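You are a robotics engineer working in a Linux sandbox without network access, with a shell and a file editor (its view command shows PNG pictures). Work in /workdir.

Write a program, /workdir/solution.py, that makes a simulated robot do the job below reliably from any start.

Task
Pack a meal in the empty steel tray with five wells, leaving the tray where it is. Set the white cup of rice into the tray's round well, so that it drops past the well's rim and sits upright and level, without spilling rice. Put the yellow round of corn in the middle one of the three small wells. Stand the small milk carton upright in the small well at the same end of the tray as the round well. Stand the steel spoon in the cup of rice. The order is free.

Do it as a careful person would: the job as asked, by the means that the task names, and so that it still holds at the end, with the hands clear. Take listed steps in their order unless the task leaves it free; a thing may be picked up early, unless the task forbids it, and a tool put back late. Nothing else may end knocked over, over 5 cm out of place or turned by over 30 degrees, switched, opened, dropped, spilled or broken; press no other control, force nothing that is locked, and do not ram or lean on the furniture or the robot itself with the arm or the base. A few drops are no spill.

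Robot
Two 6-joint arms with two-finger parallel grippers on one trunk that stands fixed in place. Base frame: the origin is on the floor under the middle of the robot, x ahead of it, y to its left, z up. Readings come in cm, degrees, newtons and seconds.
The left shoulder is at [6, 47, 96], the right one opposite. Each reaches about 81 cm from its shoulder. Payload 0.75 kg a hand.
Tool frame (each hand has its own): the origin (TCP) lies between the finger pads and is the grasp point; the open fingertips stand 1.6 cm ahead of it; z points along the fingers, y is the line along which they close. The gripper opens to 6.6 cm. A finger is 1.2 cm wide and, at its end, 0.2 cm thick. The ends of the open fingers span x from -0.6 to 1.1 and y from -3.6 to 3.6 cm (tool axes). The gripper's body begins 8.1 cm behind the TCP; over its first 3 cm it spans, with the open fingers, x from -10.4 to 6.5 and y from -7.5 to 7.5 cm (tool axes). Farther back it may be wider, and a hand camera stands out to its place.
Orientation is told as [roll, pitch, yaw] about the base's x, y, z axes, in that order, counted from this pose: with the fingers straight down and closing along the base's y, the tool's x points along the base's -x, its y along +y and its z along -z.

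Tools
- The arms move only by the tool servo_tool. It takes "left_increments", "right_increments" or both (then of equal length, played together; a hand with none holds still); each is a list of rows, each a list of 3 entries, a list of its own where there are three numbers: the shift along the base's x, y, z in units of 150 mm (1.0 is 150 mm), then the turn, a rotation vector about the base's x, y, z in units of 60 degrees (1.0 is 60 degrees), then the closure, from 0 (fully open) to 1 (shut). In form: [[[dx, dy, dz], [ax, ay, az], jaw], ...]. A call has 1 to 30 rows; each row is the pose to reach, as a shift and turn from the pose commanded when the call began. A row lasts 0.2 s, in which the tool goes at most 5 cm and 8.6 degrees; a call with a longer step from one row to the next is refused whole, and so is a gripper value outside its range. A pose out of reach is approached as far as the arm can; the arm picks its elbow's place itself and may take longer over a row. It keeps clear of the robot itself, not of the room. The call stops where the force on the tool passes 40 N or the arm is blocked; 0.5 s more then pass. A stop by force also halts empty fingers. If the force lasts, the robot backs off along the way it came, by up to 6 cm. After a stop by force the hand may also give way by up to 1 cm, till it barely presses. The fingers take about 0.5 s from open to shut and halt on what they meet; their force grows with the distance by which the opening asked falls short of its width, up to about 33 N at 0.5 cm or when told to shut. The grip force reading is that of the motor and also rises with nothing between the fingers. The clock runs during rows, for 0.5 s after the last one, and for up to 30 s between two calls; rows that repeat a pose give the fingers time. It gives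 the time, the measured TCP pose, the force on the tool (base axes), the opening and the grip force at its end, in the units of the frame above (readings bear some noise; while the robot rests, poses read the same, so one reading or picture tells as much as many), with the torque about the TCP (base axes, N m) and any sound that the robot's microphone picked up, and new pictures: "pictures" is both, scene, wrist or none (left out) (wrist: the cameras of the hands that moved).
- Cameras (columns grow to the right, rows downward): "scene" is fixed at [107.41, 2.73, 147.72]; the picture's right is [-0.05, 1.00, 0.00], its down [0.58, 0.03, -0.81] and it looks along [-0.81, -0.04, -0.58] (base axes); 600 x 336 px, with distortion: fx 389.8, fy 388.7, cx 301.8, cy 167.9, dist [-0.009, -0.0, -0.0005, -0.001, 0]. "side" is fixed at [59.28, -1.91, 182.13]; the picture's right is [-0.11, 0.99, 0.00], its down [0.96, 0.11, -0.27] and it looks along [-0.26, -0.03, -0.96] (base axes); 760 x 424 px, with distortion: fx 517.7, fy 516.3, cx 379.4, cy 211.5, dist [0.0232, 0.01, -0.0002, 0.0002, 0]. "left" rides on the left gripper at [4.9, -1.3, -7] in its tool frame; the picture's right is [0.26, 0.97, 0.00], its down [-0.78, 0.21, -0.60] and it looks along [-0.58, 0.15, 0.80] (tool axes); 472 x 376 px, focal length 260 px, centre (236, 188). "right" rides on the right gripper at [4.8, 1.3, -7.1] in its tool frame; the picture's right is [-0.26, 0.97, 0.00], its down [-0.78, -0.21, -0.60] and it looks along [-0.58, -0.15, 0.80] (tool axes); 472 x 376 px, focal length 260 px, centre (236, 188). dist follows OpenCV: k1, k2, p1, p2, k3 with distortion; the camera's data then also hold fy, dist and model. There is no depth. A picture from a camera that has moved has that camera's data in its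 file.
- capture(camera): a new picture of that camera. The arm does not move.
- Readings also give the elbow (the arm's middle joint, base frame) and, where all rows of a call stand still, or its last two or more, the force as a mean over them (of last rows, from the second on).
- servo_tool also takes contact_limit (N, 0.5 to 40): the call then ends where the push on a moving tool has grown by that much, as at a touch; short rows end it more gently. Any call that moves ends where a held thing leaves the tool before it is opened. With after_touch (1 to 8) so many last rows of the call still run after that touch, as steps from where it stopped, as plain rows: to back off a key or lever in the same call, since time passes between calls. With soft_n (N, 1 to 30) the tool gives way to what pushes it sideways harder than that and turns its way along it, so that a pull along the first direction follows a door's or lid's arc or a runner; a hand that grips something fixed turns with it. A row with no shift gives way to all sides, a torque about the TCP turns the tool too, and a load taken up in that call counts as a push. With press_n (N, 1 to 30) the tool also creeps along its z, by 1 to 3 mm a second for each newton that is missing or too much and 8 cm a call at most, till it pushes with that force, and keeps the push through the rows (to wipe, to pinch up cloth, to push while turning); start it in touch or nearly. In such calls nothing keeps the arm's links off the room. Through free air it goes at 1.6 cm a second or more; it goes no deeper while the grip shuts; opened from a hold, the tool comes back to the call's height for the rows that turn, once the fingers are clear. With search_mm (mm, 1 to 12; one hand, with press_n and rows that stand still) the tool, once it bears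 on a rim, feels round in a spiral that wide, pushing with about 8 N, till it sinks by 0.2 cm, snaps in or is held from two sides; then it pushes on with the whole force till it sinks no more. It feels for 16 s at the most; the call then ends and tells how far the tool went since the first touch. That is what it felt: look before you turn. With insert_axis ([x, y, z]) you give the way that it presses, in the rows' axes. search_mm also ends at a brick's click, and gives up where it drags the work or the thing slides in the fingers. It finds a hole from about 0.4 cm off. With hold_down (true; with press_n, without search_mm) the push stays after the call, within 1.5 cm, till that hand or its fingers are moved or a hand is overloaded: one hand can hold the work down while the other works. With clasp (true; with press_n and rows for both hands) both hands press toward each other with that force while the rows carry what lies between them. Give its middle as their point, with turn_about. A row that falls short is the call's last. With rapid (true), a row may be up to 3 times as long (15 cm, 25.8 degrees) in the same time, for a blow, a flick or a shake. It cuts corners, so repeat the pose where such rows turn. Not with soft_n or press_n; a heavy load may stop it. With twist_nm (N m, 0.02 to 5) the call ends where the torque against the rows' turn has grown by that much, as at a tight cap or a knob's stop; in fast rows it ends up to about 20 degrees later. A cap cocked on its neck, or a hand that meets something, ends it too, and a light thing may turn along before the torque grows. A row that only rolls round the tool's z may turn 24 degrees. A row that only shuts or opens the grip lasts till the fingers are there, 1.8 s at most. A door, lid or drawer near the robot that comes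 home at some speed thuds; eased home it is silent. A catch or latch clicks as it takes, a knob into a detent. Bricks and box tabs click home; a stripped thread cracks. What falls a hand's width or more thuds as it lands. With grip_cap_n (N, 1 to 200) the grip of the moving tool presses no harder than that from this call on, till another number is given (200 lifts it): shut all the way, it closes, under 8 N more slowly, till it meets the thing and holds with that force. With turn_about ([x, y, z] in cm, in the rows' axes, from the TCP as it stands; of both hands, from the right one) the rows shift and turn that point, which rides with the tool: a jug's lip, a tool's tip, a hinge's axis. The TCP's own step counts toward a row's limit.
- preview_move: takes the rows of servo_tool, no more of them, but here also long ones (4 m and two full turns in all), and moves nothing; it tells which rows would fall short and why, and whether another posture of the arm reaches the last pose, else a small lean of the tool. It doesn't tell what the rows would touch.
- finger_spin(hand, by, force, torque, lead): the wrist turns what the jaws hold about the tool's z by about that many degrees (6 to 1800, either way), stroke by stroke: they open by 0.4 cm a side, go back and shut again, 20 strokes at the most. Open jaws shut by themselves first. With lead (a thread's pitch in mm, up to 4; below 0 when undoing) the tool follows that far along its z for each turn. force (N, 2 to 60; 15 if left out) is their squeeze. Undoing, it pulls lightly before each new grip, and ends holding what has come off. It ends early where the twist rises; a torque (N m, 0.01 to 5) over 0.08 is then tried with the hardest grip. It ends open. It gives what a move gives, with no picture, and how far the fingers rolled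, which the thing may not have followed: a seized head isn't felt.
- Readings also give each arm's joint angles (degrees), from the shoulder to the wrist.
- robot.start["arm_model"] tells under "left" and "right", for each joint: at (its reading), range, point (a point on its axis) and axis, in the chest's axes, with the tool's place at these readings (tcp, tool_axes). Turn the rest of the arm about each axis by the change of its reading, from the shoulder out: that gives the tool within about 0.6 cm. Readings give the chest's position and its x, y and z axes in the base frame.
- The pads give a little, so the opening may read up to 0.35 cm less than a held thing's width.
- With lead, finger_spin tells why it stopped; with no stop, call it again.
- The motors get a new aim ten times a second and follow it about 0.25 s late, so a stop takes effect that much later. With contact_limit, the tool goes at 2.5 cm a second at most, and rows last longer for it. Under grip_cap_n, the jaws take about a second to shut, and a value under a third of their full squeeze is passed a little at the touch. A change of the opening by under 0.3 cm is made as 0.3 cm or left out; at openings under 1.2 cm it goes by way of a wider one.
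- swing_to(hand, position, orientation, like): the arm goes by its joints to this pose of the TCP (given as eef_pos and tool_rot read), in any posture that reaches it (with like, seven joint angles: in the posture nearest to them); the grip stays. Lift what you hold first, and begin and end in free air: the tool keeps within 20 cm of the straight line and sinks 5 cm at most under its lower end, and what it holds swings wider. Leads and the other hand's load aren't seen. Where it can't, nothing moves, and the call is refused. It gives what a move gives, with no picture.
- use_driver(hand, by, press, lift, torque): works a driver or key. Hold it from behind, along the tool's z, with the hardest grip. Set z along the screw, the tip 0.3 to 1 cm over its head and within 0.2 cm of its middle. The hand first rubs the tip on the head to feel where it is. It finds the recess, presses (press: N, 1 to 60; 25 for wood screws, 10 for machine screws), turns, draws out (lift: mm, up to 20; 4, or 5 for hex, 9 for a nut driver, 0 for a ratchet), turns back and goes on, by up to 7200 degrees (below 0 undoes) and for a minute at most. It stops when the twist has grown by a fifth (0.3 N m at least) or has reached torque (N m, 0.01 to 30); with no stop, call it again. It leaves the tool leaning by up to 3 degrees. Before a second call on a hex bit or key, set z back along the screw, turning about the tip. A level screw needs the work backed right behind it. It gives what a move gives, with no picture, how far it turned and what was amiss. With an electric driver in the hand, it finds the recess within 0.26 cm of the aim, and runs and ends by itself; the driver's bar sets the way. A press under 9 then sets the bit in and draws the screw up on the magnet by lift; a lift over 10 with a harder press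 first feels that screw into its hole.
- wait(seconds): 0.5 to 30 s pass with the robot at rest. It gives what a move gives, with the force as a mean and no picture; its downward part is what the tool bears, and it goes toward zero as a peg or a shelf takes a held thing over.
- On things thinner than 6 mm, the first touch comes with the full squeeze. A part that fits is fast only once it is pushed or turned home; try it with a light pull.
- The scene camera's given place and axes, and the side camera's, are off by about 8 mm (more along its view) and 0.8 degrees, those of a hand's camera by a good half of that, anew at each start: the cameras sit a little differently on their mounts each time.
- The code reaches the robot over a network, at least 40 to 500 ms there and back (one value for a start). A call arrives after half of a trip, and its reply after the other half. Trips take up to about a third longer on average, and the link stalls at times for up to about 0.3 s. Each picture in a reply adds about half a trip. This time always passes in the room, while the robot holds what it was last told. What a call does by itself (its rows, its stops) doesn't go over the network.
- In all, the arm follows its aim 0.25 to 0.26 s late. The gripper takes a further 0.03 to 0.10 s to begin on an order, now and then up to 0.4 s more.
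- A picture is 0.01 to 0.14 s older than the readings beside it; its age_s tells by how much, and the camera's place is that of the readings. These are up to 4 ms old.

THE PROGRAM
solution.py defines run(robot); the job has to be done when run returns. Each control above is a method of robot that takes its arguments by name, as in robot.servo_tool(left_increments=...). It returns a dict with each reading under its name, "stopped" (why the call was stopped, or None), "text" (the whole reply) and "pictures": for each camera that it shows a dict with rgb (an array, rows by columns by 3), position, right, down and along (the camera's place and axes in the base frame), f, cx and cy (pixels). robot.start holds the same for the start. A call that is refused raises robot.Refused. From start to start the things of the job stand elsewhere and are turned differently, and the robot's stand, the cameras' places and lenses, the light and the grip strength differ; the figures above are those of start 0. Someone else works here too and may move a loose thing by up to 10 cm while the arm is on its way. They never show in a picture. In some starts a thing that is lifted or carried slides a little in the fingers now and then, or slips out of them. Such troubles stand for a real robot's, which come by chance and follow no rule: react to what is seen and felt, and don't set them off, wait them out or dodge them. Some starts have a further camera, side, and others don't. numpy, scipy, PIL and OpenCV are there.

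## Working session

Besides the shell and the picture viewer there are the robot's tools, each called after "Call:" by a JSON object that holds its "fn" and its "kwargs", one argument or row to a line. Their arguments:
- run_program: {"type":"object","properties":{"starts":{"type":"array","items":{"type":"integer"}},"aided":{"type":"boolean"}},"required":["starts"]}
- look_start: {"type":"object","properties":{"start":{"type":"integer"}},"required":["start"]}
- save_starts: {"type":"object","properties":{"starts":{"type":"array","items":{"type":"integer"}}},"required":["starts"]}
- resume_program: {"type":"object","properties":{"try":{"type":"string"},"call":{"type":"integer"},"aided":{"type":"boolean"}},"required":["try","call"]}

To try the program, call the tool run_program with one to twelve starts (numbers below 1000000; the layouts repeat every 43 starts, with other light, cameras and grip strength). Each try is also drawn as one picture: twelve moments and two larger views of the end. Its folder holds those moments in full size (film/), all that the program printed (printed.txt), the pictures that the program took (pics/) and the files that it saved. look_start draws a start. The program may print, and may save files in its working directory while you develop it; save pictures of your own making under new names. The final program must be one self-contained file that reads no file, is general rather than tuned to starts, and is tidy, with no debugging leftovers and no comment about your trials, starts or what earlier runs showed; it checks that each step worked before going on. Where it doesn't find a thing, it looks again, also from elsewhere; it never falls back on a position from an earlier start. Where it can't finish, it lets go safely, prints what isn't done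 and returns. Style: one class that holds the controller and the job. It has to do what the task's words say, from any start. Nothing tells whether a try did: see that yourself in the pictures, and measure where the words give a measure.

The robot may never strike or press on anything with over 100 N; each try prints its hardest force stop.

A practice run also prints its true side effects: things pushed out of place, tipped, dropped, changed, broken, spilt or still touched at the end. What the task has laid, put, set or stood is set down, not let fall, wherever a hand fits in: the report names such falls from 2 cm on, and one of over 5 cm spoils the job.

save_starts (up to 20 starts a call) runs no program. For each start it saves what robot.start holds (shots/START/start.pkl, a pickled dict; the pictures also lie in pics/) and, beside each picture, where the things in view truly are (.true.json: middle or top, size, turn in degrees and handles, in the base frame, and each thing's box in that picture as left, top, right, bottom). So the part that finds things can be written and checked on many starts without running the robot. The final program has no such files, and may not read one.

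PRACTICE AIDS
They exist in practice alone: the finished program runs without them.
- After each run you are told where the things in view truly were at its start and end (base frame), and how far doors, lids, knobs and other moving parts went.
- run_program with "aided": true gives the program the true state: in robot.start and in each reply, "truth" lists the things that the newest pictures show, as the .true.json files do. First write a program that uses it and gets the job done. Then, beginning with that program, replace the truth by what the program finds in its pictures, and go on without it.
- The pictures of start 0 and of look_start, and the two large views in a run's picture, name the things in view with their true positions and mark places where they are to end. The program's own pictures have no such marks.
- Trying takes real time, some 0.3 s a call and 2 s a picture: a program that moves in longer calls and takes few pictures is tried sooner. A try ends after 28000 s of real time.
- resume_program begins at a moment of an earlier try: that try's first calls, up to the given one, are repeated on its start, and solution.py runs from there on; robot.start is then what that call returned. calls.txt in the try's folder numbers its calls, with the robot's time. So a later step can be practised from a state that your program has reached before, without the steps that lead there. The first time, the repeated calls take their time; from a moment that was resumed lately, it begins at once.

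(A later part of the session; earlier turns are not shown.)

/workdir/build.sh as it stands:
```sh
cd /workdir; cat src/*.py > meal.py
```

```bash
cd /workdir && rm -rf src_exp && cp -r src src_exp && rm -rf src && cp -r src_049 src && sh build.sh && md5sum solution.py && sed -n 260,640p solution.py
```

```text
936c36652172a8d226f479cc33a24c1f  solution.py
         "middle": (-5.4, 0.0, 4.3, 4.3, 1.9),          # of each well's mouth
         "corner": (-5.4, -9.3, 4.3, 4.4, 1.9),
         "spare": (-5.4, 9.3, 4.3, 4.4, 1.9),
         "large": (4.6, 5.4, 5.1, 8.3, 1.9)}
WELL_TAPER = 0.25
WELL_EDGES = np.vstack([rounded_edge(*well, TRAY_DECK) for well in WELLS.values()])
TRAY_EDGES = np.vstack([WELL_EDGES, rounded_edge(0, 0, *TRAY_HALF, 1.8, 4.5)])

CUP_HEIGHT, CUP_INSIDE, CUP_FLANGE, CUP_BASE = 7.0, 4.05, 5.4, 3.4
CORN_HEIGHT, CORN_RADIUS = 3.6, 2.4
CARTON = np.array([4.0, 3.2, 9.5])
SPOON_END = 7.6                 # the bowl's tip lies at +x, the handle's end at -x
THINGS = ("corn", "cup", "carton", "spoon")

CUP_EDGES = np.vstack([oval_edge(0, 0, CUP_HEIGHT, CUP_INSIDE, CUP_INSIDE),
                       oval_edge(0, 0, CUP_HEIGHT - 0.2, CUP_FLANGE, CUP_FLANGE)])
CORN_EDGES = np.vstack([oval_edge(0, 0, z, r, r, 0.3) for z in (0, CORN_HEIGHT) for r in (1.07, 2.33)])
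CARTON_CORNERS = block((-0.5, 0.5), (-0.5, 0.5), (0, 1)) * CARTON
CARTON_EDGES = np.vstack([line_edge(a, b, 0.25 if a[2] == b[2] > 0 else 0.5)
                          for k, a in enumerate(CARTON_CORNERS) for b in CARTON_CORNERS[:k] if (a != b).sum() == 1])
SPOON_EDGES = np.vstack([oval_edge(5.0, 0, 0.75, 2.62, 1.78, 0.25, -165, 165),
                         line_edge((-7.5, -0.6, 0.2), (-7.5, 0.6, 0.2), 0.25),
                         *(line_edge((-7.3, side * 0.7, 0.2), (2.2, side * 0.3, 0.65)) for side in (-1, 1))])

# What is bolted to the counter, as boxes from the near corner of the cup sealer's foot.
SEALER = np.array([((0, -22, 0), (33, 0, 2.8)), ((0, -37.5, 0), (20.5, -20, 13.5)),
                   ((23.5, -20.5, 0), (33, -1.5, 22))])
FIXTURES = np.vstack([SEALER, [((-3, -28, 2), (0, -23, 6)), ((24.5, -19, 21), (33.5, -3, 31)),
                               ((7.5, -16, 12), (24.5, -6, 27)), ((9.5, -13, 27), (17.5, -9, 37)),
                               ((9.5, -17, 36.5), (13.5, -5, 40.5)),
                               ((0, 63, 0), (8.5, 75, 2.5)), ((7.5, 60.5, 0), (30.5, 77.5, 15.5))]])
COUNTER_FRONT = -21.0


def slab_distance(across, along):
    return np.hypot(np.maximum(across, 0), np.maximum(along, 0)) + np.minimum(np.maximum(across, along), 0)


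def rounded_distance(p, x, y, half_x, half_y, radius):
    return slab_distance(abs(p[..., 0] - x) - half_x + radius, abs(p[..., 1] - y) - half_y + radius) - radius


def box_distance(p, low, high):
    out = np.maximum(low - p, p - high)
    return slab_distance(slab_distance(out[..., 0], out[..., 1]), out[..., 2])


def tray_distance(p):
    z = p[..., 2]
    mouth = np.min([rounded_distance(p, *well) for well in WELLS.values()], 0)
    to_wall = -mouth - WELL_TAPER * np.clip(TRAY_DECK - z, 0, None)
    inside = np.minimum(slab_distance(to_wall, z - TRAY_DECK), z - TRAY_FLOOR)
    outline = rounded_distance(p, 0, 0, *TRAY_HALF, 1.8)
    return np.where(mouth < 0, inside, slab_distance(outline, z - np.where(outline > -0.8, TRAY_LIP, TRAY_DECK)))


def distance_to(name, p):
    """Signed distance from points, given in a thing's own frame, to that thing."""
    if name == "tray":
        return tray_distance(p)
    if name == "carton":
        return box_distance(p, CARTON * (-0.5, -0.5, 0), CARTON * (0.5, 0.5, 1))
    if name == "spoon":
        return np.minimum(box_distance(p, (-SPOON_END, -0.6, 0), (2.4, 0.6, 0.7)),
                          box_distance(p, (2.4, -1.8, 0), (SPOON_END, 1.8, 0.8)))
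    r, z = norm(p[..., :2]), p[..., 2]
    if name == "corn":
        return slab_distance(r - CORN_RADIUS, abs(z - CORN_HEIGHT / 2) - CORN_HEIGHT / 2)
    wall = slab_distance(abs(r - CUP_BASE + 0.1 - 0.125 * z) - 0.12, abs(z - 3.5) - 3.5)
    flange = slab_distance(np.maximum(CUP_INSIDE - r, r - CUP_FLANGE), abs(z - 6.4) - 0.6)
    return np.minimum(np.minimum(wall, flange), slab_distance(r - CUP_BASE, abs(z - 1.5) - 1.5))


def hull_points(name):
    """Points on a thing's surface, in its own frame."""
    if name == "carton":
        return block((-2, 2), (-1.6, 1.6), np.linspace(0, CARTON[2], 5))
    if name == "spoon":
        return np.vstack([block(np.linspace(-SPOON_END, SPOON_END, 9), [0], [0.3]), block([5], (-1.8, 1.8), [0.3])])
    rings = {"cup": ((CUP_BASE, 0), (3.8, 3), (CUP_FLANGE, 6.5)),
             "corn": ((CORN_RADIUS, 0), (CORN_RADIUS, CORN_HEIGHT))}[name]
    return np.vstack([oval_edge(0, 0, z, r, r, 1.5)[:, :3] for r, z in rings])


def own_edges(name, eye):
    """A thing's edges that it doesn't hide itself from an eye in its own frame."""
    if name in ("cup", "spoon"):
        return CUP_EDGES if name == "cup" else SPOON_EDGES
    edge = CARTON_EDGES
    if name == "corn":
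        spread = np.arccos(CORN_RADIUS / max(norm(eye[:2]), CORN_RADIUS))
        sides = [CORN_RADIUS * np.array([np.cos(a), np.sin(a)])
                 for a in np.arctan2(eye[1], eye[0]) + np.array([-spread, spread])]
        edge = np.vstack([CORN_EDGES, *(line_edge((*p, 0), (*p, CORN_HEIGHT), 0.3) for p in sides)])
    toward = eye - edge[:, :3]
    return edge[distance_to(name, edge[:, :3] + 0.7 * toward / norm(toward)[:, None]) > -0.03]


def coloured_points(name, eye):
    """Points of a thing that have its colour and face an eye in its own frame."""
    if name == "spoon":
        return block((4, 5, 6), (-0.8, 0, 0.8), [0.4])
    if name == "carton":
        points = block(np.linspace(-1.4, 1.4, 5), (-1.6, 1.6), (0.5, 1.5, 2.5))
    else:
        rings = {"corn": ((0, 1.7), (1.2, CORN_RADIUS), (2.4, CORN_RADIUS), (CORN_HEIGHT, 1.7)),
                 "cup": ((CUP_HEIGHT, 4.7), (5.8, 3.85))}[name]
        points = np.vstack([oval_edge(0, 0, z, r, r, 0.8)[:, :3] for z, r in rings])
    toward = eye - points
    return points[distance_to(name, points + toward / norm(toward)[:, None]) > 0.25]


def first_part(name, edge):
    """Splits a thing's edges in two parts, both of which must show for it to be believed."""
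    if name == "spoon":
        return edge[:, 0] > 2.3
    if name == "cup":
        return norm(edge[:, :2]) < 4.7
    return abs(edge[:, 3]) > 0.7


# ---------------------------------------------------------------- pictures
# A view is a record of one picture: its lens, its camera's pose and the maps drawn from it.

def camera_pose(picture):
    u, _, v = np.linalg.svd(np.array([picture[k] for k in ("right", "down", "along")], float).T)
    pose = shift(*picture["position"])
    pose[:3, :3] = u @ v
    return pose


def make_view(name, picture):
    rgb = np.asarray(picture["rgb"])[..., :3].astype(np.float32) / 255
    smooth = cv2.GaussianBlur(np.sqrt(rgb + 0.02), (0, 0), 0.8)
    gx, gy = cv2.Sobel(smooth, -1, 1, 0) / 8, cv2.Sobel(smooth, -1, 0, 1) / 8
    # Edges are kept with their angle doubled, so that it doesn't matter which side is brighter.
    edges = np.dstack([(gx * gx - gy * gy).mean(2), (2 * gx * gy).mean(2)])
    strength = np.sqrt(norm(edges)) + 1e-6
    angle = np.arctan2(edges[..., 1], edges[..., 0]) / 2
    faint = 0.004 + 1.5 * np.percentile(strength[rgb.min(2) < 0.95], 40)
    crest = cv2.Canny(*((strength * f(angle) * 1e4).astype(np.int16) for f in (np.cos, np.sin)),
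                      faint * 4e3, faint * 6e3, L2gradient=True) > 0
    lines = edges * (crest / (strength ** 2 + faint ** 2))[..., None]
    return Record(name=name, rgb=rgb, edges=edges, lines=lines.astype(np.float32), faint=faint,
                  given=camera_pose(picture), pose=camera_pose(picture),
                  focal=np.array([picture["f"], picture.get("fy", picture["f"])], float),
                  centre=np.array([picture["cx"], picture["cy"]], float),
                  lens=picture.get("dist", (0,) * 5), free=np.ones(rgb.shape[:2], np.float32), tray_fit=0.0)


def ramp(value, width):
    """Goes from 0 to 1 as the value passes zero."""
    return np.clip(value / width + 0.5, 0, 1)


def colour_mask(view, colour):
    """How surely each pixel has this colour, from 0 to 1."""
    if colour == "plain":
        return 1 - colour_mask(view, "any")
    hue, saturation, value = cv2.split(cv2.cvtColor(view.rgb, cv2.COLOR_RGB2HSV))
    if colour == "white":
        return ramp(0.35 - saturation, 0.1) * ramp(value - 0.38, 0.1)
    middle, spread, vivid, bright = {"orange": (10, 14, 0.45, 0.12), "yellow": (50, 14, 0.3, 0.12),
                                     "blue": (213, 18, 0.38, 0.12), "any": (0, 360, 0.27, 0.2)}[colour]
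    return ramp(spread - abs(wrap(hue - middle)), 4) * ramp(saturation - vivid, 0.15) * ramp(value - bright, 0.05)


def project(view, points):
    """Pixels and depths of points in the base frame."""
    p = (points - view.pose[:3, 3]) @ view.pose[:3, :3]
    depth = np.maximum(p[..., 2], 0.05)
    x, y = p[..., 0] / depth, p[..., 1] / depth
    if any(view.lens):
        k1, k2, p1, p2, k3 = view.lens
        r2 = np.minimum(x * x + y * y, 2.0)
        gain = 1 + r2 * (k1 + r2 * (k2 + r2 * k3))
        x, y = (x * gain + 2 * p1 * x * y + p2 * (r2 + 2 * x * x),
                y * gain + 2 * p2 * x * y + p1 * (r2 + 2 * y * y))
    return np.stack([x, y], -1) * view.focal + view.centre, depth


def sample(image, pixels):
    """The image's values at the pixels; zero outside it."""
    shape = pixels.shape[:-1]
    count = int(np.prod(shape))
    padded = np.zeros((count // 1024 + 1, 1024, 2), np.float32)
    padded.reshape(-1, 2)[:count] = np.clip(pixels.reshape(-1, 2), -9999, 9999)
    values = cv2.remap(image, padded, None, cv2.INTER_LINEAR)
    return values.reshape(-1, *image.shape[2:])[:count].reshape(shape + image.shape[2:])


def cover(view, points, margin=0):
    """Marks the outline of the points as hidden in the view."""
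    pixels, depth = project(view, points)
    pixels = np.clip(pixels[depth > 1.5], -3000, 3000).astype(np.int32)
    if len(pixels) > 2:
        outline = cv2.convexHull(pixels)
        cv2.fillConvexPoly(view.free, outline, 0)
        if margin:
            cv2.polylines(view.free, [outline], True, 0, 2 * margin)


def cropped(view, points):
    """A copy of the view with all but the outline of the points hidden."""
    outside = Record(**{**vars(view), "free": np.ones_like(view.free)})
    cover(outside, points)
    return Record(**{**vars(view), "free": view.free * (1 - outside.free)})


def project_edges(view, pose, edge):
    """A thing's edges in the picture: base points, pixels, depths, unit normals and foreshortening."""
    points = carry(pose, edge[:, :3])
    pixels, depth = project(view, points)
    along = project(view, carry(pose, edge[:, :3] + 0.02 * edge[:, 3:]))[0] - pixels
    length = norm(along) + 1e-9
    normal = np.stack([along[..., 1], -along[..., 0]], -1) / length[..., None]
    return points, pixels, depth, normal, np.minimum(length * depth / (0.016 * view.focal[0]), 1)


def doubled(normal):
    x, y = normal[..., 0], normal[..., 1]
    return np.stack([x * x - y * y, 2 * x * y], -1)


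def pixels_per_cm(view, pose):
    return view.focal[0] / norm(pose[..., :3, 3].reshape(-1, 3).mean(0) - view.pose[:3, 3])


def edge_support(view, poses, edge, slack):
    """For each pose and edge point: its agreement with the picture, and how well it is in sight."""
    blur = float(np.clip(slack * pixels_per_cm(view, poses), 1.0, 12.0))
    field = cv2.GaussianBlur(view.lines * view.free[..., None], (0, 0), blur) * 2.5 * blur
    field /= np.maximum(norm(field), 1)[..., None]
    _, pixels, _, normal, broadside = project_edges(view, poses, edge)
    values = sample(np.dstack([field, view.free]), pixels) * broadside[..., None]
    return (values[..., :2] * doubled(normal)).sum(-1), values[..., 2]


def fit_edges(sights, pose, covariance, slacks, start=None):
    """Moves a pose, within its covariance, till the edges of each (view, edge) lie on the picture's.

    Returns the step (as for stepped) and its covariance. slacks are the widths, in cm, within
    which edges are sought, round by round.
    """
    step = np.zeros(6) if start is None else np.array(start, float)
    prior = np.linalg.inv(covariance + 1e-8 * np.eye(6))
    offsets = np.linspace(-2.5, 2.5, 31)
    window = np.exp(-offsets ** 2 / 2)
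    for slack in np.repeat(slacks, 3):
        now = stepped(pose, step)
        information, pull = prior.copy(), -prior @ step
        for view, edge in sights:
            points, pixels, depth, normal, broadside = project_edges(view, now, edge)
            width = np.maximum(slack * view.focal[0] / depth, 1.0)
            probes = pixels[:, None] + (width[:, None] * offsets)[..., None] * normal[:, None]
            square = np.maximum((sample(view.edges, probes) * doubled(normal)[:, None]).sum(-1), 0)
            clear = 2 * view.faint
            response = square / (np.sqrt(square) + 2 * clear) / clear * window * sample(view.free, probes)
            miss = width * (response @ offsets) / (response.sum(1) + 1e-9)
            found = response.sum(1) / window.sum() * np.sqrt(width)
            weight = found / (found + 0.5) * sample(view.free, pixels) * broadside / (3 * width ** 2)
            ray = (points - view.pose[:3, 3]) @ view.pose[:3, :3] / depth[:, None]
            across = np.column_stack([normal, -(normal * ray[:, :2]).sum(1)]) @ view.pose[:3, :3].T
            across *= view.focal[0] / depth[:, None]
            slope = np.hstack([across, np.radians(np.cross(points - now[:3, 3], across))])
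            information += slope.T @ (slope * weight[:, None])
            pull += slope.T @ (weight * miss)
        step = step + 1.3 * np.linalg.solve(information, pull)
    return step, np.linalg.inv(information)


def likeliest(fits):
    """The best of some (pose, likeness) pairs."""
    return max(fits, key=lambda fit: fit[1])


def surprise(steps, covariance):
    """The squared length of steps, counted in spreads."""
    return (steps @ np.linalg.inv(covariance + 1e-8 * np.eye(6)) * steps).sum(-1)


def scatter(covariance, count):
    """Steps that fill a covariance, the first of them zero."""
    values, axes = np.linalg.eigh(covariance)
    draws = np.random.default_rng(0).standard_normal((count, 6))
    draws[0] = 0
    return draws * np.sqrt(np.maximum(values, 0)) @ axes.T


CELL = 0.25
MAP_X, MAP_Y = np.meshgrid(np.arange(22, 92, CELL), np.arange(-62, 70, CELL), indexing="ij")


def map_points(z):
    return np.dstack([MAP_X, MAP_Y, np.full_like(MAP_X, z)])


def cells_near(pose, radius):
    return np.hypot(MAP_X - pose[0, 3], MAP_Y - pose[1, 3]) < radius


def edge_map(view, z):
    """The view's edges laid out on the level plane at height z, and what of it is in sight."""
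    pixels, _ = project(view, map_points(z))
    free = sample(cv2.erode(view.free, np.ones((5, 5)), borderValue=0), pixels)
    source = cv2.GaussianBlur(np.sqrt(view.rgb + 0.02), (0, 0), 0.7)
    flat = sample(source, pixels)
    gx, gy = cv2.Sobel(flat, -1, 0, 1) / 8, cv2.Sobel(flat, -1, 1, 0) / 8
    edges = np.dstack([(gx * gx - gy * gy).mean(2), (2 * gx * gy).mean(2)])
    return edges * (free / (norm(edges) + (2 * view.faint) ** 2))[..., None], free


def match_map(field, edge, yaws, slack):
    """Agreement of a flat outline with an edge map, for each yaw and cell."""
    field = cv2.GaussianBlur(field.astype(np.float32), (0, 0), slack / CELL)
    half = int(norm(edge[:, :2]).max() / CELL) + 2
    scores = []
    for yaw in yaws:
        turn = spin("z", yaw)[:2, :2]
        cells = np.round(edge[:, :2] @ turn.T / CELL).astype(int) + half
        pattern = np.zeros((2 * half + 1, 2 * half + 1, 2), np.float32)
        np.add.at(pattern, tuple(cells.T), -doubled(edge[:, 3:5] @ turn.T) / len(edge))
        scores.append(sum(cv2.filter2D(field[..., k], -1, pattern[..., k], borderType=cv2.BORDER_CONSTANT)
                          for k in (0, 1)))
    return np.array(scores)


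def peaks(scores, yaws, count, apart):
    """The best cells of match_map that lie apart: (x, y, yaw, score) for each."""
    best, which = scores.max(0), scores.argmax(0)
    found = []
    for _ in range(count):
        cell = np.unravel_index(best.argmax(), best.shape)
        found.append((MAP_X[cell], MAP_Y[cell], yaws[which[cell]], best[cell]))
        best[np.hypot(MAP_X - MAP_X[cell], MAP_Y - MAP_Y[cell]) < apart] = -np.inf
    return found


# ---------------------------------------------------------------- the robot and the job

class Setback(Exception):
    """A step did not work out; the job goes on from a fresh look."""


# Unknowns of the calibration, six to a block, with the spread that each has at first.
UNKNOWNS = {"tray": (2, 2, 0.01, 0.01, 0.01, 3),
            "scene": (1, 1, 1, 0.7, 0.7, 0.7), "side": (1, 1, 1, 0.7, 0.7, 0.7),
            **{(hand, "joints"): (1.1, 1.1, 1.1, 2, 2.5, 2) for hand in HANDS},
            **{(hand, "mount"): (0.4, 0.4, 0.4, 0.4, 0.4, 0.4) for hand in HANDS},
            **{(name, "play"): (0.1, 0.1, 0.1, 0.2, 0.2, 0.2) for name in HANDS},
            **{(name, "play"): (0.1, 0.1, 0.1, 0.05, 0.05, 0.05) for name in ("scene", "side")}}
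BLOCK = {key: slice(6 * i, 6 * i + 6) for i, key in enumerate(UNKNOWNS)}
SPREAD = np.concatenate(list(UNKNOWNS.values()))

COLOURS = {"corn": "yellow", "carton": "blue", "cup": "white", "spoon": "plain"}
# Shares of a thing that show its colour, and the factors that these put on its likeness.
# The carton's blue foot may be shaded or turned away, so it counts for little.
COLOUR_FACTOR = {"corn": ((0, 0.5), (0, 1)), "carton": ((0, 0.5), (0.85, 1)),
                 "cup": ((0.5, 0.78), (0.4, 1)), "spoon": ((0.45, 0.65), (0.5, 1))}
VIVID = ("corn", "carton")
WELL_OF = {"corn": "middle", "cup": "round", "carton": "corner"}

# How far a thing may be from a guess of its pose, as spreads of shift and turn.
ON_COUNTER = (0.6, 0.6, 0.05, 0.1, 0.1, 5)
CLOSE_UP = (0.7, 0.7, 0.25, 0.3, 0.3, 5)
LOOSE = (0.8, 0.8, 0.5, 5, 5, 6)
# Likenesses from which a thing is taken as seen: where it was expected, and anywhere.
CONFIRMED, FOUND = 0.28, 0.38

# How each thing is held: the opening on the way there, the squeeze, the usual width and the
# widths that tell of a sound grip, how much wider the fingers go to let go, how far it may
# slide and turn in them (tool axes), and the larger sinks and swings that are looked for.
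GRIP = {"corn": Record(approach=OPENING, force=5, width=4.8, least=4.0, most=5.2, release=0.7,
                       slide=(0.3, 0.1, 0.3, 1, 3, 1), sinks=(1,), swings=()),
        "cup": Record(approach=4.6, force=25, width=1.5, least=0.8, most=2.3, release=1.6,
                      slide=(0.4, 0.3, 0.5, 4, 5, 4), sinks=(), swings=(15, 30, 45, 60)),
        "carton": Record(approach=OPENING, force=10, width=4.0, least=2.7, most=4.4, release=1.6,
                         slide=(0.3, 0.1, 0.3, 1, 3, 1), sinks=(1, 2), swings=(-15, 15, -30, 30, -50, 50)),
        "spoon": Record(approach=2.8, force=25, width=1.1, least=0.45, most=1.7, release=1.8,
                        slide=(0.5, 0.1, 0.3, 1, 3.5, 2), sinks=(1.5,), swings=(-18, 18, -36, 36))}
CUP_PINCH = 4.5                         # from the cup's axis
```

```bash
cd /workdir && sed -n 640,1020p solution.py
```

```text
CUP_PINCH = 4.5                         # from the cup's axis
HIGHEST_HOLD = {"corn": 3.1, "cup": 6.35, "carton": 8.7}        # of the fingertips over a thing's base
PARKED = {hand: shift(27, -33 * MIRROR[hand], 114) @ pointing(50 * MIRROR[hand], 0) for hand in HANDS}
LOOK_DISTANCE = 10.0
LIFT = 7.0
SPOON_LEAN, SPOON_FOOT = 20.0, 0.8
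TURN_COST = 0.0005                      # to a plan's score, for each degree that the hand turns
BLOCKED = 18.0                          # N upward on a sinking tool, more than friction makes
MOST_TRIES = 9                          # for each thing
MOST_STEPS = 70


class MealPacker:
    def __init__(self, robot):
        self.robot = robot
        self.readings = dict(robot.start)
        pictures = robot.start["pictures"]
        self.fixed_cameras = [name for name in ("scene", "side") if name in pictures]
        self.mount = {h: inverse(self.read_pose(h)) @ camera_pose(pictures[h]) for h in HANDS}
        self.blank_view = {h: make_view(h, pictures[h]) for h in HANDS}      # in the tool frame
        for hand, view in self.blank_view.items():
            view.pose = self.mount[hand]
            for side in (-1, 1):
                cover(view, finger_points(OPENING, side), 10)
        self.aim = {h: self.read_pose(h) for h in HANDS}
        self.closure = {h: 1 - self.width(h) / OPENING for h in HANDS}
        self.state = np.zeros(len(SPREAD))
        self.covariance = np.diag(SPREAD ** 2)
        self.tray_found_at = None
        self.usual_tray_fit = 0.0   # in the fixed cameras
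        self.station = None         # the near corner of the cup sealer's foot
        self.poses = {}             # where the things are, as far as that is known
        self.last_seen = {}         # where the things were that have to be found again
        self.parked = set()
        self.held = {}              # hand: (name, the thing's pose in the tool frame)
        self.unchecked = None       # (hand, name) from letting go till the result is seen
        self.dropped = set()        # what has fallen from the fingers and is yet to be set down
        self.surveys = 0
        self.tries = dict.fromkeys(THINGS, 0)
        self.failed_picks = {name: [] for name in THINGS}       # tool poses

    # ------------------------------------------------------------ readings

    def read_pose(self, hand):
        roll, pitch, yaw = self.readings[f"{hand}_tool_rot"]
        return (shift(*self.readings[f"{hand}_eef_pos"])
                @ spin("z", yaw) @ spin("y", pitch) @ spin("x", roll) @ POINTING_DOWN)

    def joints(self, hand):
        return np.delete(np.array(self.readings[f"{hand}_joint angles"], float), 2)

    def width(self, hand):
        return self.readings[f"{hand}_grip_width"]

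    def corrected(self, hand, read, joints, state):
        """Where a tool truly is that reads this pose at these joint angles."""
        true = forward(hand, joints + state[..., BLOCK[hand, "joints"]])[2]
        return stepped(true @ inverse(forward(hand, joints)[2]) @ read, state[..., BLOCK[hand, "play"]])

    def tool(self, hand):
        return self.corrected(hand, self.read_pose(hand), self.joints(hand), self.state)

    # ------------------------------------------------------------ calibration

    def tray_pose(self, state):
        return stepped(self.tray_found_at, state[..., BLOCK["tray"]])

    def view_tool(self, view, state):
        return self.corrected(view.name, view.given @ inverse(self.mount[view.name]), view.joints, state)

    def view_pose(self, view, state):
        if view.name not in HANDS:
            return stepped(view.given, state[..., BLOCK[view.name]] + state[..., BLOCK[view.name, "play"]])
        error = shift(*FINGERTIP) @ pose_of(state[..., BLOCK[view.name, "mount"]]) @ shift(*-FINGERTIP)
        return self.view_tool(view, state) @ error @ self.mount[view.name]

    def forget(self, key):
        part = BLOCK[key]
        self.state[part] = 0
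        self.covariance[part] = self.covariance[:, part] = 0
        self.covariance[part, part] = np.diag(SPREAD[part] ** 2)

    def loosen_tray(self):
        """Allows for a nudge that the tray may have had."""
        self.covariance[BLOCK["tray"], BLOCK["tray"]] += np.diag(np.square((0.2, 0.2, 0, 0, 0, 0.6)))

    def calibrate(self, view, edge, pose_at, least):
        """Kalman update from a thing of known pose in the view; tells how well its edges fit."""
        states = self.state + 0.01 * np.vstack([np.zeros(len(SPREAD)), np.eye(len(SPREAD))])
        cameras, things = self.view_pose(view, states), pose_at(states)
        view.pose, pose = cameras[0], things[0]
        slope = step_between(pose, view.pose @ inverse(cameras[1:]) @ things[1:]).T / 0.01
        spread = slope @ self.covariance @ slope.T + 1e-6 * np.eye(6)
        size = np.sqrt(np.linalg.eigvalsh(spread[:3, :3])[-1])
        slack = np.clip(size / 4, 0.1, 0.5)
        steps = scatter(2 * spread, 4000 if size > 0.8 else 600)
        support, in_sight = np.mean(edge_support(view, stepped(pose, steps), edge[::2], slack), -1)
        if in_sight[0] < (0.35 if size > 0.8 else 0.15):
            return 0.0
        fits = [fit_edges([(view, edge)], pose, spread, (slack, slack / 2, 0.06, 0.04), steps[k])
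                for k in np.argsort(-support)[:5 if size > 0.8 else 2]]
        support, in_sight = np.mean(edge_support(view, stepped(pose, np.array([f[0] for f in fits])), edge, 0.08), -1)
        step, left = fits[support.argmax()]
        quality = support.max() / max(in_sight[support.argmax()], 0.1)
        if quality > least and surprise(step, spread) < 36:
            gain = self.covariance @ slope.T @ np.linalg.inv(spread)
            self.state = self.state + gain @ step
            self.covariance = self.covariance - gain @ (spread - left) @ gain.T
            view.pose = self.view_pose(view, self.state)
        return quality

    def place_view(self, view, fingers=False):
        """Sets the view's camera pose, as well as the open fingers and the tray in it allow."""
        self.forget((view.name, "play"))
        free = view.free
        if fingers and view.name in HANDS:
            view.free = np.ones_like(free)
            self.calibrate(view, finger_edges(OPENING), lambda states: self.view_tool(view, states), 0.4)
        if self.tray_found_at is not None:
            view.free = free.copy()
            loads = [(name, self.tool(hand) @ in_hand) for hand, (name, in_hand) in self.held.items()]
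            for name, pose in loads + list(self.poses.items()):
                if name in ("cup", "carton"):
                    cover(view, carry(pose, hull_points(name)), 2)
            # From high above, the counter's glare can wash out the tray's outline.
            edge = WELL_EDGES if view.name == "side" else TRAY_EDGES
            view.tray_fit = self.calibrate(view, edge, self.tray_pose, 0.3)
            self.poses["tray"] = self.tray_pose(self.state)
        view.free = free

    def recalibrate(self, views):
        """Goes over the views once more, from the arms' present estimate and with none of its certainty."""
        for name in self.fixed_cameras:
            self.forget(name)
        estimate, self.covariance = self.state.copy(), np.diag(SPREAD ** 2)
        for view in views:
            self.place_view(view, True)
        self.state = self.state - self.covariance @ (estimate / SPREAD ** 2)
        for view in views:
            self.place_view(view)

    def take_view(self, name, fingers=False):
        view = make_view(name, self.robot.capture(camera=name)["pictures"][name])
        if name in HANDS:
            view.joints = self.joints(name)
        view.pose = self.view_pose(view, self.state)
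        self.cover_robot(view)
        self.place_view(view, fingers)
        return view

    def cover_robot(self, view):
        for hand in HANDS:
            tool = self.tool(hand)
            for side in (-1, 1):
                cover(view, carry(tool, finger_points(self.width(hand), side)), 4)
            if hand != view.name:
                for part in HAND_PARTS:
                    cover(view, carry(tool, part), 5)
                elbow, wrist, _ = forward(hand, self.joints(hand))
                cube = block(*[(-3.5, 3.5)] * 3)
                for a, b in ((SHOULDER[hand], elbow[:3, 3]), (elbow[:3, 3], wrist[:3, 3])):
                    cover(view, np.vstack([a + cube, b + cube]), 3)

    # ------------------------------------------------------------ free room

    @contextmanager
    def supposing(self, name, pose):
        """Has a thing at another pose, or off the map if that is None, for the time of a with block."""
        actual = self.poses
        self.poses = {key: value for key, value in {**actual, name: pose}.items() if value is not None}
        yield
        self.poses = actual

    def distance(self, points, skip=()):
        """From points to the nearest of the counter, its fixtures and the things on it."""
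        flat = points.reshape(-1, 3)
        nearest = np.full(len(flat), 99.0) if "counter" in skip else flat[:, 2] - COUNTER
        for low, high in () if self.station is None else FIXTURES + self.station:
            near = np.flatnonzero(((flat > low - 9) & (flat < high + 9)).all(1))
            nearest[near] = np.minimum(nearest[near], box_distance(flat[near], low, high))
        for name, pose in {**self.last_seen, **self.poses}.items():
            if name not in skip:
                near = np.flatnonzero(abs(flat - pose[:3, 3]).max(1) < (26 if name == "tray" else 16))
                nearest[near] = np.minimum(nearest[near], distance_to(name, carry(inverse(pose), flat[near])))
        return nearest.reshape(points.shape[:-1])

    def body_room(self, hand, tools):
        """Room around the gripper's body and the forearm, with the other hand parked."""
        elbow, wrist, _ = forward(hand, joints_for(hand, tools)[0])
        arm = elbow[:, None, :3, 3] + np.linspace(0.4, 1, 5)[:, None] * (wrist - elbow)[:, None, :3, 3]
        points = np.concatenate([carry(tools, np.vstack(HAND_PARTS)), arm], 1)
        to_other = box_distance(carry(inverse(PARKED[other_hand(hand)]), points), (-12, -9, -26), (8, 9, 3))
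        room = np.minimum(self.distance(points), to_other)
        room[:, -arm.shape[1]:] -= 4.5
        return room.min(1)

    def finger_room(self, tools, width, skip=()):
        points = np.vstack([finger_points(width, side) for side in (-1, 1)])
        return self.distance(carry(tools, points), skip).min(1)

    def room(self, hand, tools):
        """Room around the hand as it is now, with what it holds."""
        room = np.minimum(self.body_room(hand, tools), self.finger_room(tools, self.width(hand)))
        if hand in self.held:
            name, in_hand = self.held[hand]
            # The cup reaches farther down if it swings in the fingers.
            load = lifted(tools @ in_hand, -1.5 * (name == "cup"))
            room = np.minimum(room, self.distance(carry(load, hull_points(name))).min(1))
        return room

    # ------------------------------------------------------------ motion

    def servo(self, hand, aims, **options):
        """Plays the aims as rows. Tells why the robot stopped short, if it did."""
        for first in range(0, len(aims), 25):
            part = aims[first:first + 25]
            rows = [[(s[:3] / 15).tolist(), (s[3:] / 60).tolist(), self.closure[hand]]
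                    for s in step_between(self.aim[hand], part)]
            reply = self.robot.servo_tool(**{f"{hand}_increments": rows}, **options)
            self.readings.update(reply)
            if reply["stopped"] or "out of reach" in reply["text"]:
                self.aim[hand] = self.read_pose(hand)
                return reply["stopped"] or "fell short of its aim"
            self.aim[hand] = part[-1]
        return None

    def play(self, hand, path, pace):
        """Follows a finely sampled path, as far as the arm can, at up to pace cm a row."""
        path = forward(hand, np.minimum(joints_for(hand, self.within_reach(hand, path))[0], JOINTS_END))[2]
        for _ in range(3):
            stop = self.servo(hand, paced(path, pace))
            if not stop:
                return
            # Only a stretched arm stops in free air: for its reach, or for friction that reads as a force.
            if not ("force" in stop or "short" in stop) or self.joints(hand)[2] > 62:
                break
            nearest = norm(step_between(self.aim[hand], path) * (1, 1, 1, 0.3, 0.3, 0.3)).argmin()
            path = np.concatenate([self.aim[hand][None], path[nearest:]])
        raise Setback(f"the {hand} arm {stop.split(';')[0]}")

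    def route(self, hand, start, goal, level):
        """Tool poses from start to goal over what is in the way. level: only turn about the vertical."""
        def leg(a, b, count):
            share = np.linspace(0, 1, count)[:, None]
            if level:
                tools = stepped(a, share * step_between(a, b))
            else:
                qa, qb = joints_for(hand, a)[0], joints_for(hand, b)[0]
                tools = forward(hand, qa + share * (qb - qa))[2]
            tools[:, :3, 3] = wrist_point(a) + share * (wrist_point(b) - wrist_point(a)) + HAND * tools[:, :3, 2]
            return tools

        lowest = max(start[2, 3], goal[2, 3])
        best, best_merit = None, -np.inf
        for k, height in enumerate([0] + list(lowest + np.array([0, 2, 4, 7, 10, 15, 21]))):
            a, b = (self.above(hand, end, height - end[2, 3]) if height > end[2, 3] else end for end in (start, goal))
            path = np.concatenate([leg(start, a, 8), leg(a, b, 50), leg(b, goal, 8)])
            room = self.room(hand, path)
            ends = min(room[0], room[-1], 1.0)
            score = min(room[8:-8].min(), 3.0) + 2 * min(room.min() - ends, 0) - 0.05 * k
            score += min(joints_for(hand, path)[1].min() + 1, 0)
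            # A load is kept low, so that it has less far to fall.
            merit = score - 0.06 * (hand in self.held) * max(height - lowest, 0)
            if merit > best_merit:
                best, best_merit = (path, score), merit
        return best

    def stays_level(self, name):
        """Whether a thing is to be carried with no more tilt than it has."""
        poses = {**self.poses, **{each: self.tool(hand) @ in_hand for hand, (each, in_hand) in self.held.items()}}
        return name == "cup" or (name != "spoon" and not lying(poses[name]))

    def travel(self, hand, goal, pace=3.5):
        """A long move through free air; it ends within a centimetre or two of the goal."""
        self.forget((hand, "play"))
        self.parked.discard(hand)
        level = hand in self.held and self.stays_level(self.held[hand][0])
        path, score = self.route(hand, self.tool(hand), goal, level)
        if score < 0.3:
            raise Setback(f"no free way for the {hand} arm")
        path = forward(hand, joints_for(hand, path)[0] - self.state[BLOCK[hand, "joints"]])[2]
        # The soft joints leave the tool low after a rise and high after a descent.
        share = np.linspace(0, 1, len(path))[:, None]
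        lead = np.maximum(1 - 6 * share, 0) * step_between(path[0], self.aim[hand])
        sag = np.interp(norm(path[:, :2, 3] - SHOULDER[hand][:2]), (40, 72), (1.2, 3.4))
        lead[:, 2] += sag * np.interp(share[:, 0], (0, 1 / 6, 0.85, 1), (0, 1, 1, 0.3 * (hand in self.held)))
        self.play(hand, stepped(path, lead), pace)
        lead = step_between(self.read_pose(hand), self.aim[hand])
        self.aim[hand] = stepped(self.read_pose(hand), np.clip(lead, (-1, -1, -2.5, -4, -4, -4), (1, 1, 4, 4, 4, 4)))

    def within_reach(self, hand, tools, spare=0.3):
        """Draws tool poses in, at their own height, till the arm has this much reach to spare."""
        x, y, z = np.moveaxis(wrist_point(tools) - SHOULDER[hand], -1, 0)
        excess = np.maximum(1 - np.sqrt(np.maximum((REACH - spare) ** 2 - z * z, 1)) / np.hypot(x, y), 0)
        return shift(-x * excess, -y * excess) @ tools

    def creep(self, hand, goal, tries=1, within=0.15):
        """A short straight move by what is missing to the goal, made again while it falls short.

        Tells whether the way was free: False where the tool has come down on something.
        """
        for attempt in range(tries):
            missing = step_between(self.tool(hand), goal)
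            if attempt and max(norm(missing[:3]), norm(missing[3:]) / 12) < within * max(1, attempt - 1):
                break
            self.play(hand, stepped(self.aim[hand], np.linspace(0, 1, 12)[:, None] * missing), 1.5)
            if self.readings[f"{hand}_force"][2] > BLOCKED:
                return False
        return True

    def touch_down(self, hand, direction, seconds):
        """Lets the tool sink along a direction till it, or what it holds, bears lightly on something."""
        before = self.read_pose(hand)
        stop = self.servo(hand, np.array([self.aim[hand]] * round(seconds / 0.2)),
                          press_n=3, insert_axis=direction.tolist())
        if not stop:
            self.aim[hand] = stepped(self.aim[hand], step_between(before, self.read_pose(hand)))

    def grip(self, hand, opening, force=200):
        self.closure[hand] = float(np.clip(1 - opening / OPENING, 0, 1))
        for _ in range(3):
            if not self.servo(hand, np.array([self.aim[hand]] * 3), grip_cap_n=force):
                break

    def rise(self, hand, height=LIFT + 2):
        self.creep(hand, self.above(hand, self.tool(hand), height), 2, 2.6)

    def above(self, hand, tools, height=LIFT):
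        """Poses above these, drawn in toward the shoulder where the arm is too short for them."""
        return self.within_reach(hand, lifted(tools, height), 1.9)

    def vantage(self, hand, points, distance, direction):
        """A free tool pose whose camera sees the points from about that far, along about that direction."""
        tools = pointing(*grid(np.arange(-180, 180, 15), (-20, -10, 0, 15, 30, 45), np.arange(-180, 180, 30)))
        sight = tools[:, :3, :3] @ self.mount[hand][:3, :3] @ (0, -0.25, 0.97)
        tools[:, :3, 3] = points.mean(0) - distance * sight - tools[:, :3, :3] @ self.mount[hand][:3, 3]
        joints, spare = joints_for(hand, tools)
        blank = self.blank_view[hand]
        seen = sample(blank.free, project(blank, carry(inverse(tools), points))[0]).mean(1)
        score = (sight @ direction / norm(direction) + 0.7 * seen + 0.02 * np.minimum(spare, 5)
                 - 0.0003 * abs(joints - self.joints(hand)).sum(1))
        order = [k for k in np.argsort(-score) if spare[k] > 2.5 and sight[k, 2] < -0.45][:60]
        if order:
            for tool in tools[order][self.room(hand, tools[order]) > 3][:5]:
                if self.route(hand, self.tool(hand), tool, False)[1] > 0.5:
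                    return tool
        return None

    def park(self, hand):
        if hand not in self.parked:
            self.travel(hand, PARKED[hand])
            self.parked.add(hand)

    # ------------------------------------------------------------ finding the tray and the fixtures

    def find_tray(self, views, yaws):
        """Takes the place on which the views agree most."""
        found = np.array([peak for view in views for peak in peaks(
            match_map(edge_map(view, COUNTER + TRAY_DECK)[0], TRAY_EDGES, yaws, 0.3), yaws, 1, 3)])
        alike = (norm(found[:, None, :2] - found[:, :2]) < 6) & (abs(wrap(found[:, None, 2] - found[:, 2])) < 15)
        x, y, yaw, _ = found[(alike @ found[:, 3] ** 2 + found[:, 3] ** 2).argmax()]
        self.tray_found_at = standing(x, y, yaw)
        self.forget("tray")
        for view in views:
            self.place_view(view)

    def fixed_views(self):
        """New views of the fixed cameras. If the tray has left its place in them, it is found anew."""
        state, covariance, tray = self.state.copy(), self.covariance.copy(), self.poses["tray"]
        packed = [name for name in THINGS if self.in_place(name)]
        views = [self.take_view(name) for name in self.fixed_cameras]
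        if np.mean([view.tray_fit for view in views]) < 0.8 * self.usual_tray_fit:
            self.state, self.covariance = state, covariance
            self.find_tray(views, yaw_of(tray) + np.arange(-40, 41, 5))
            for name in packed:
                self.poses[name] = self.poses["tray"] @ inverse(tray) @ self.poses[name]
        return views

    def find_station(self, views):
        """Slides the sealer and the counter's front edge till they lie on the views' orange and edges."""
        shape = np.vstack([block(*(np.linspace(a + 0.5, b - 0.5, n) for a, b, n in zip(low, high, (6, 6, 2))))
```

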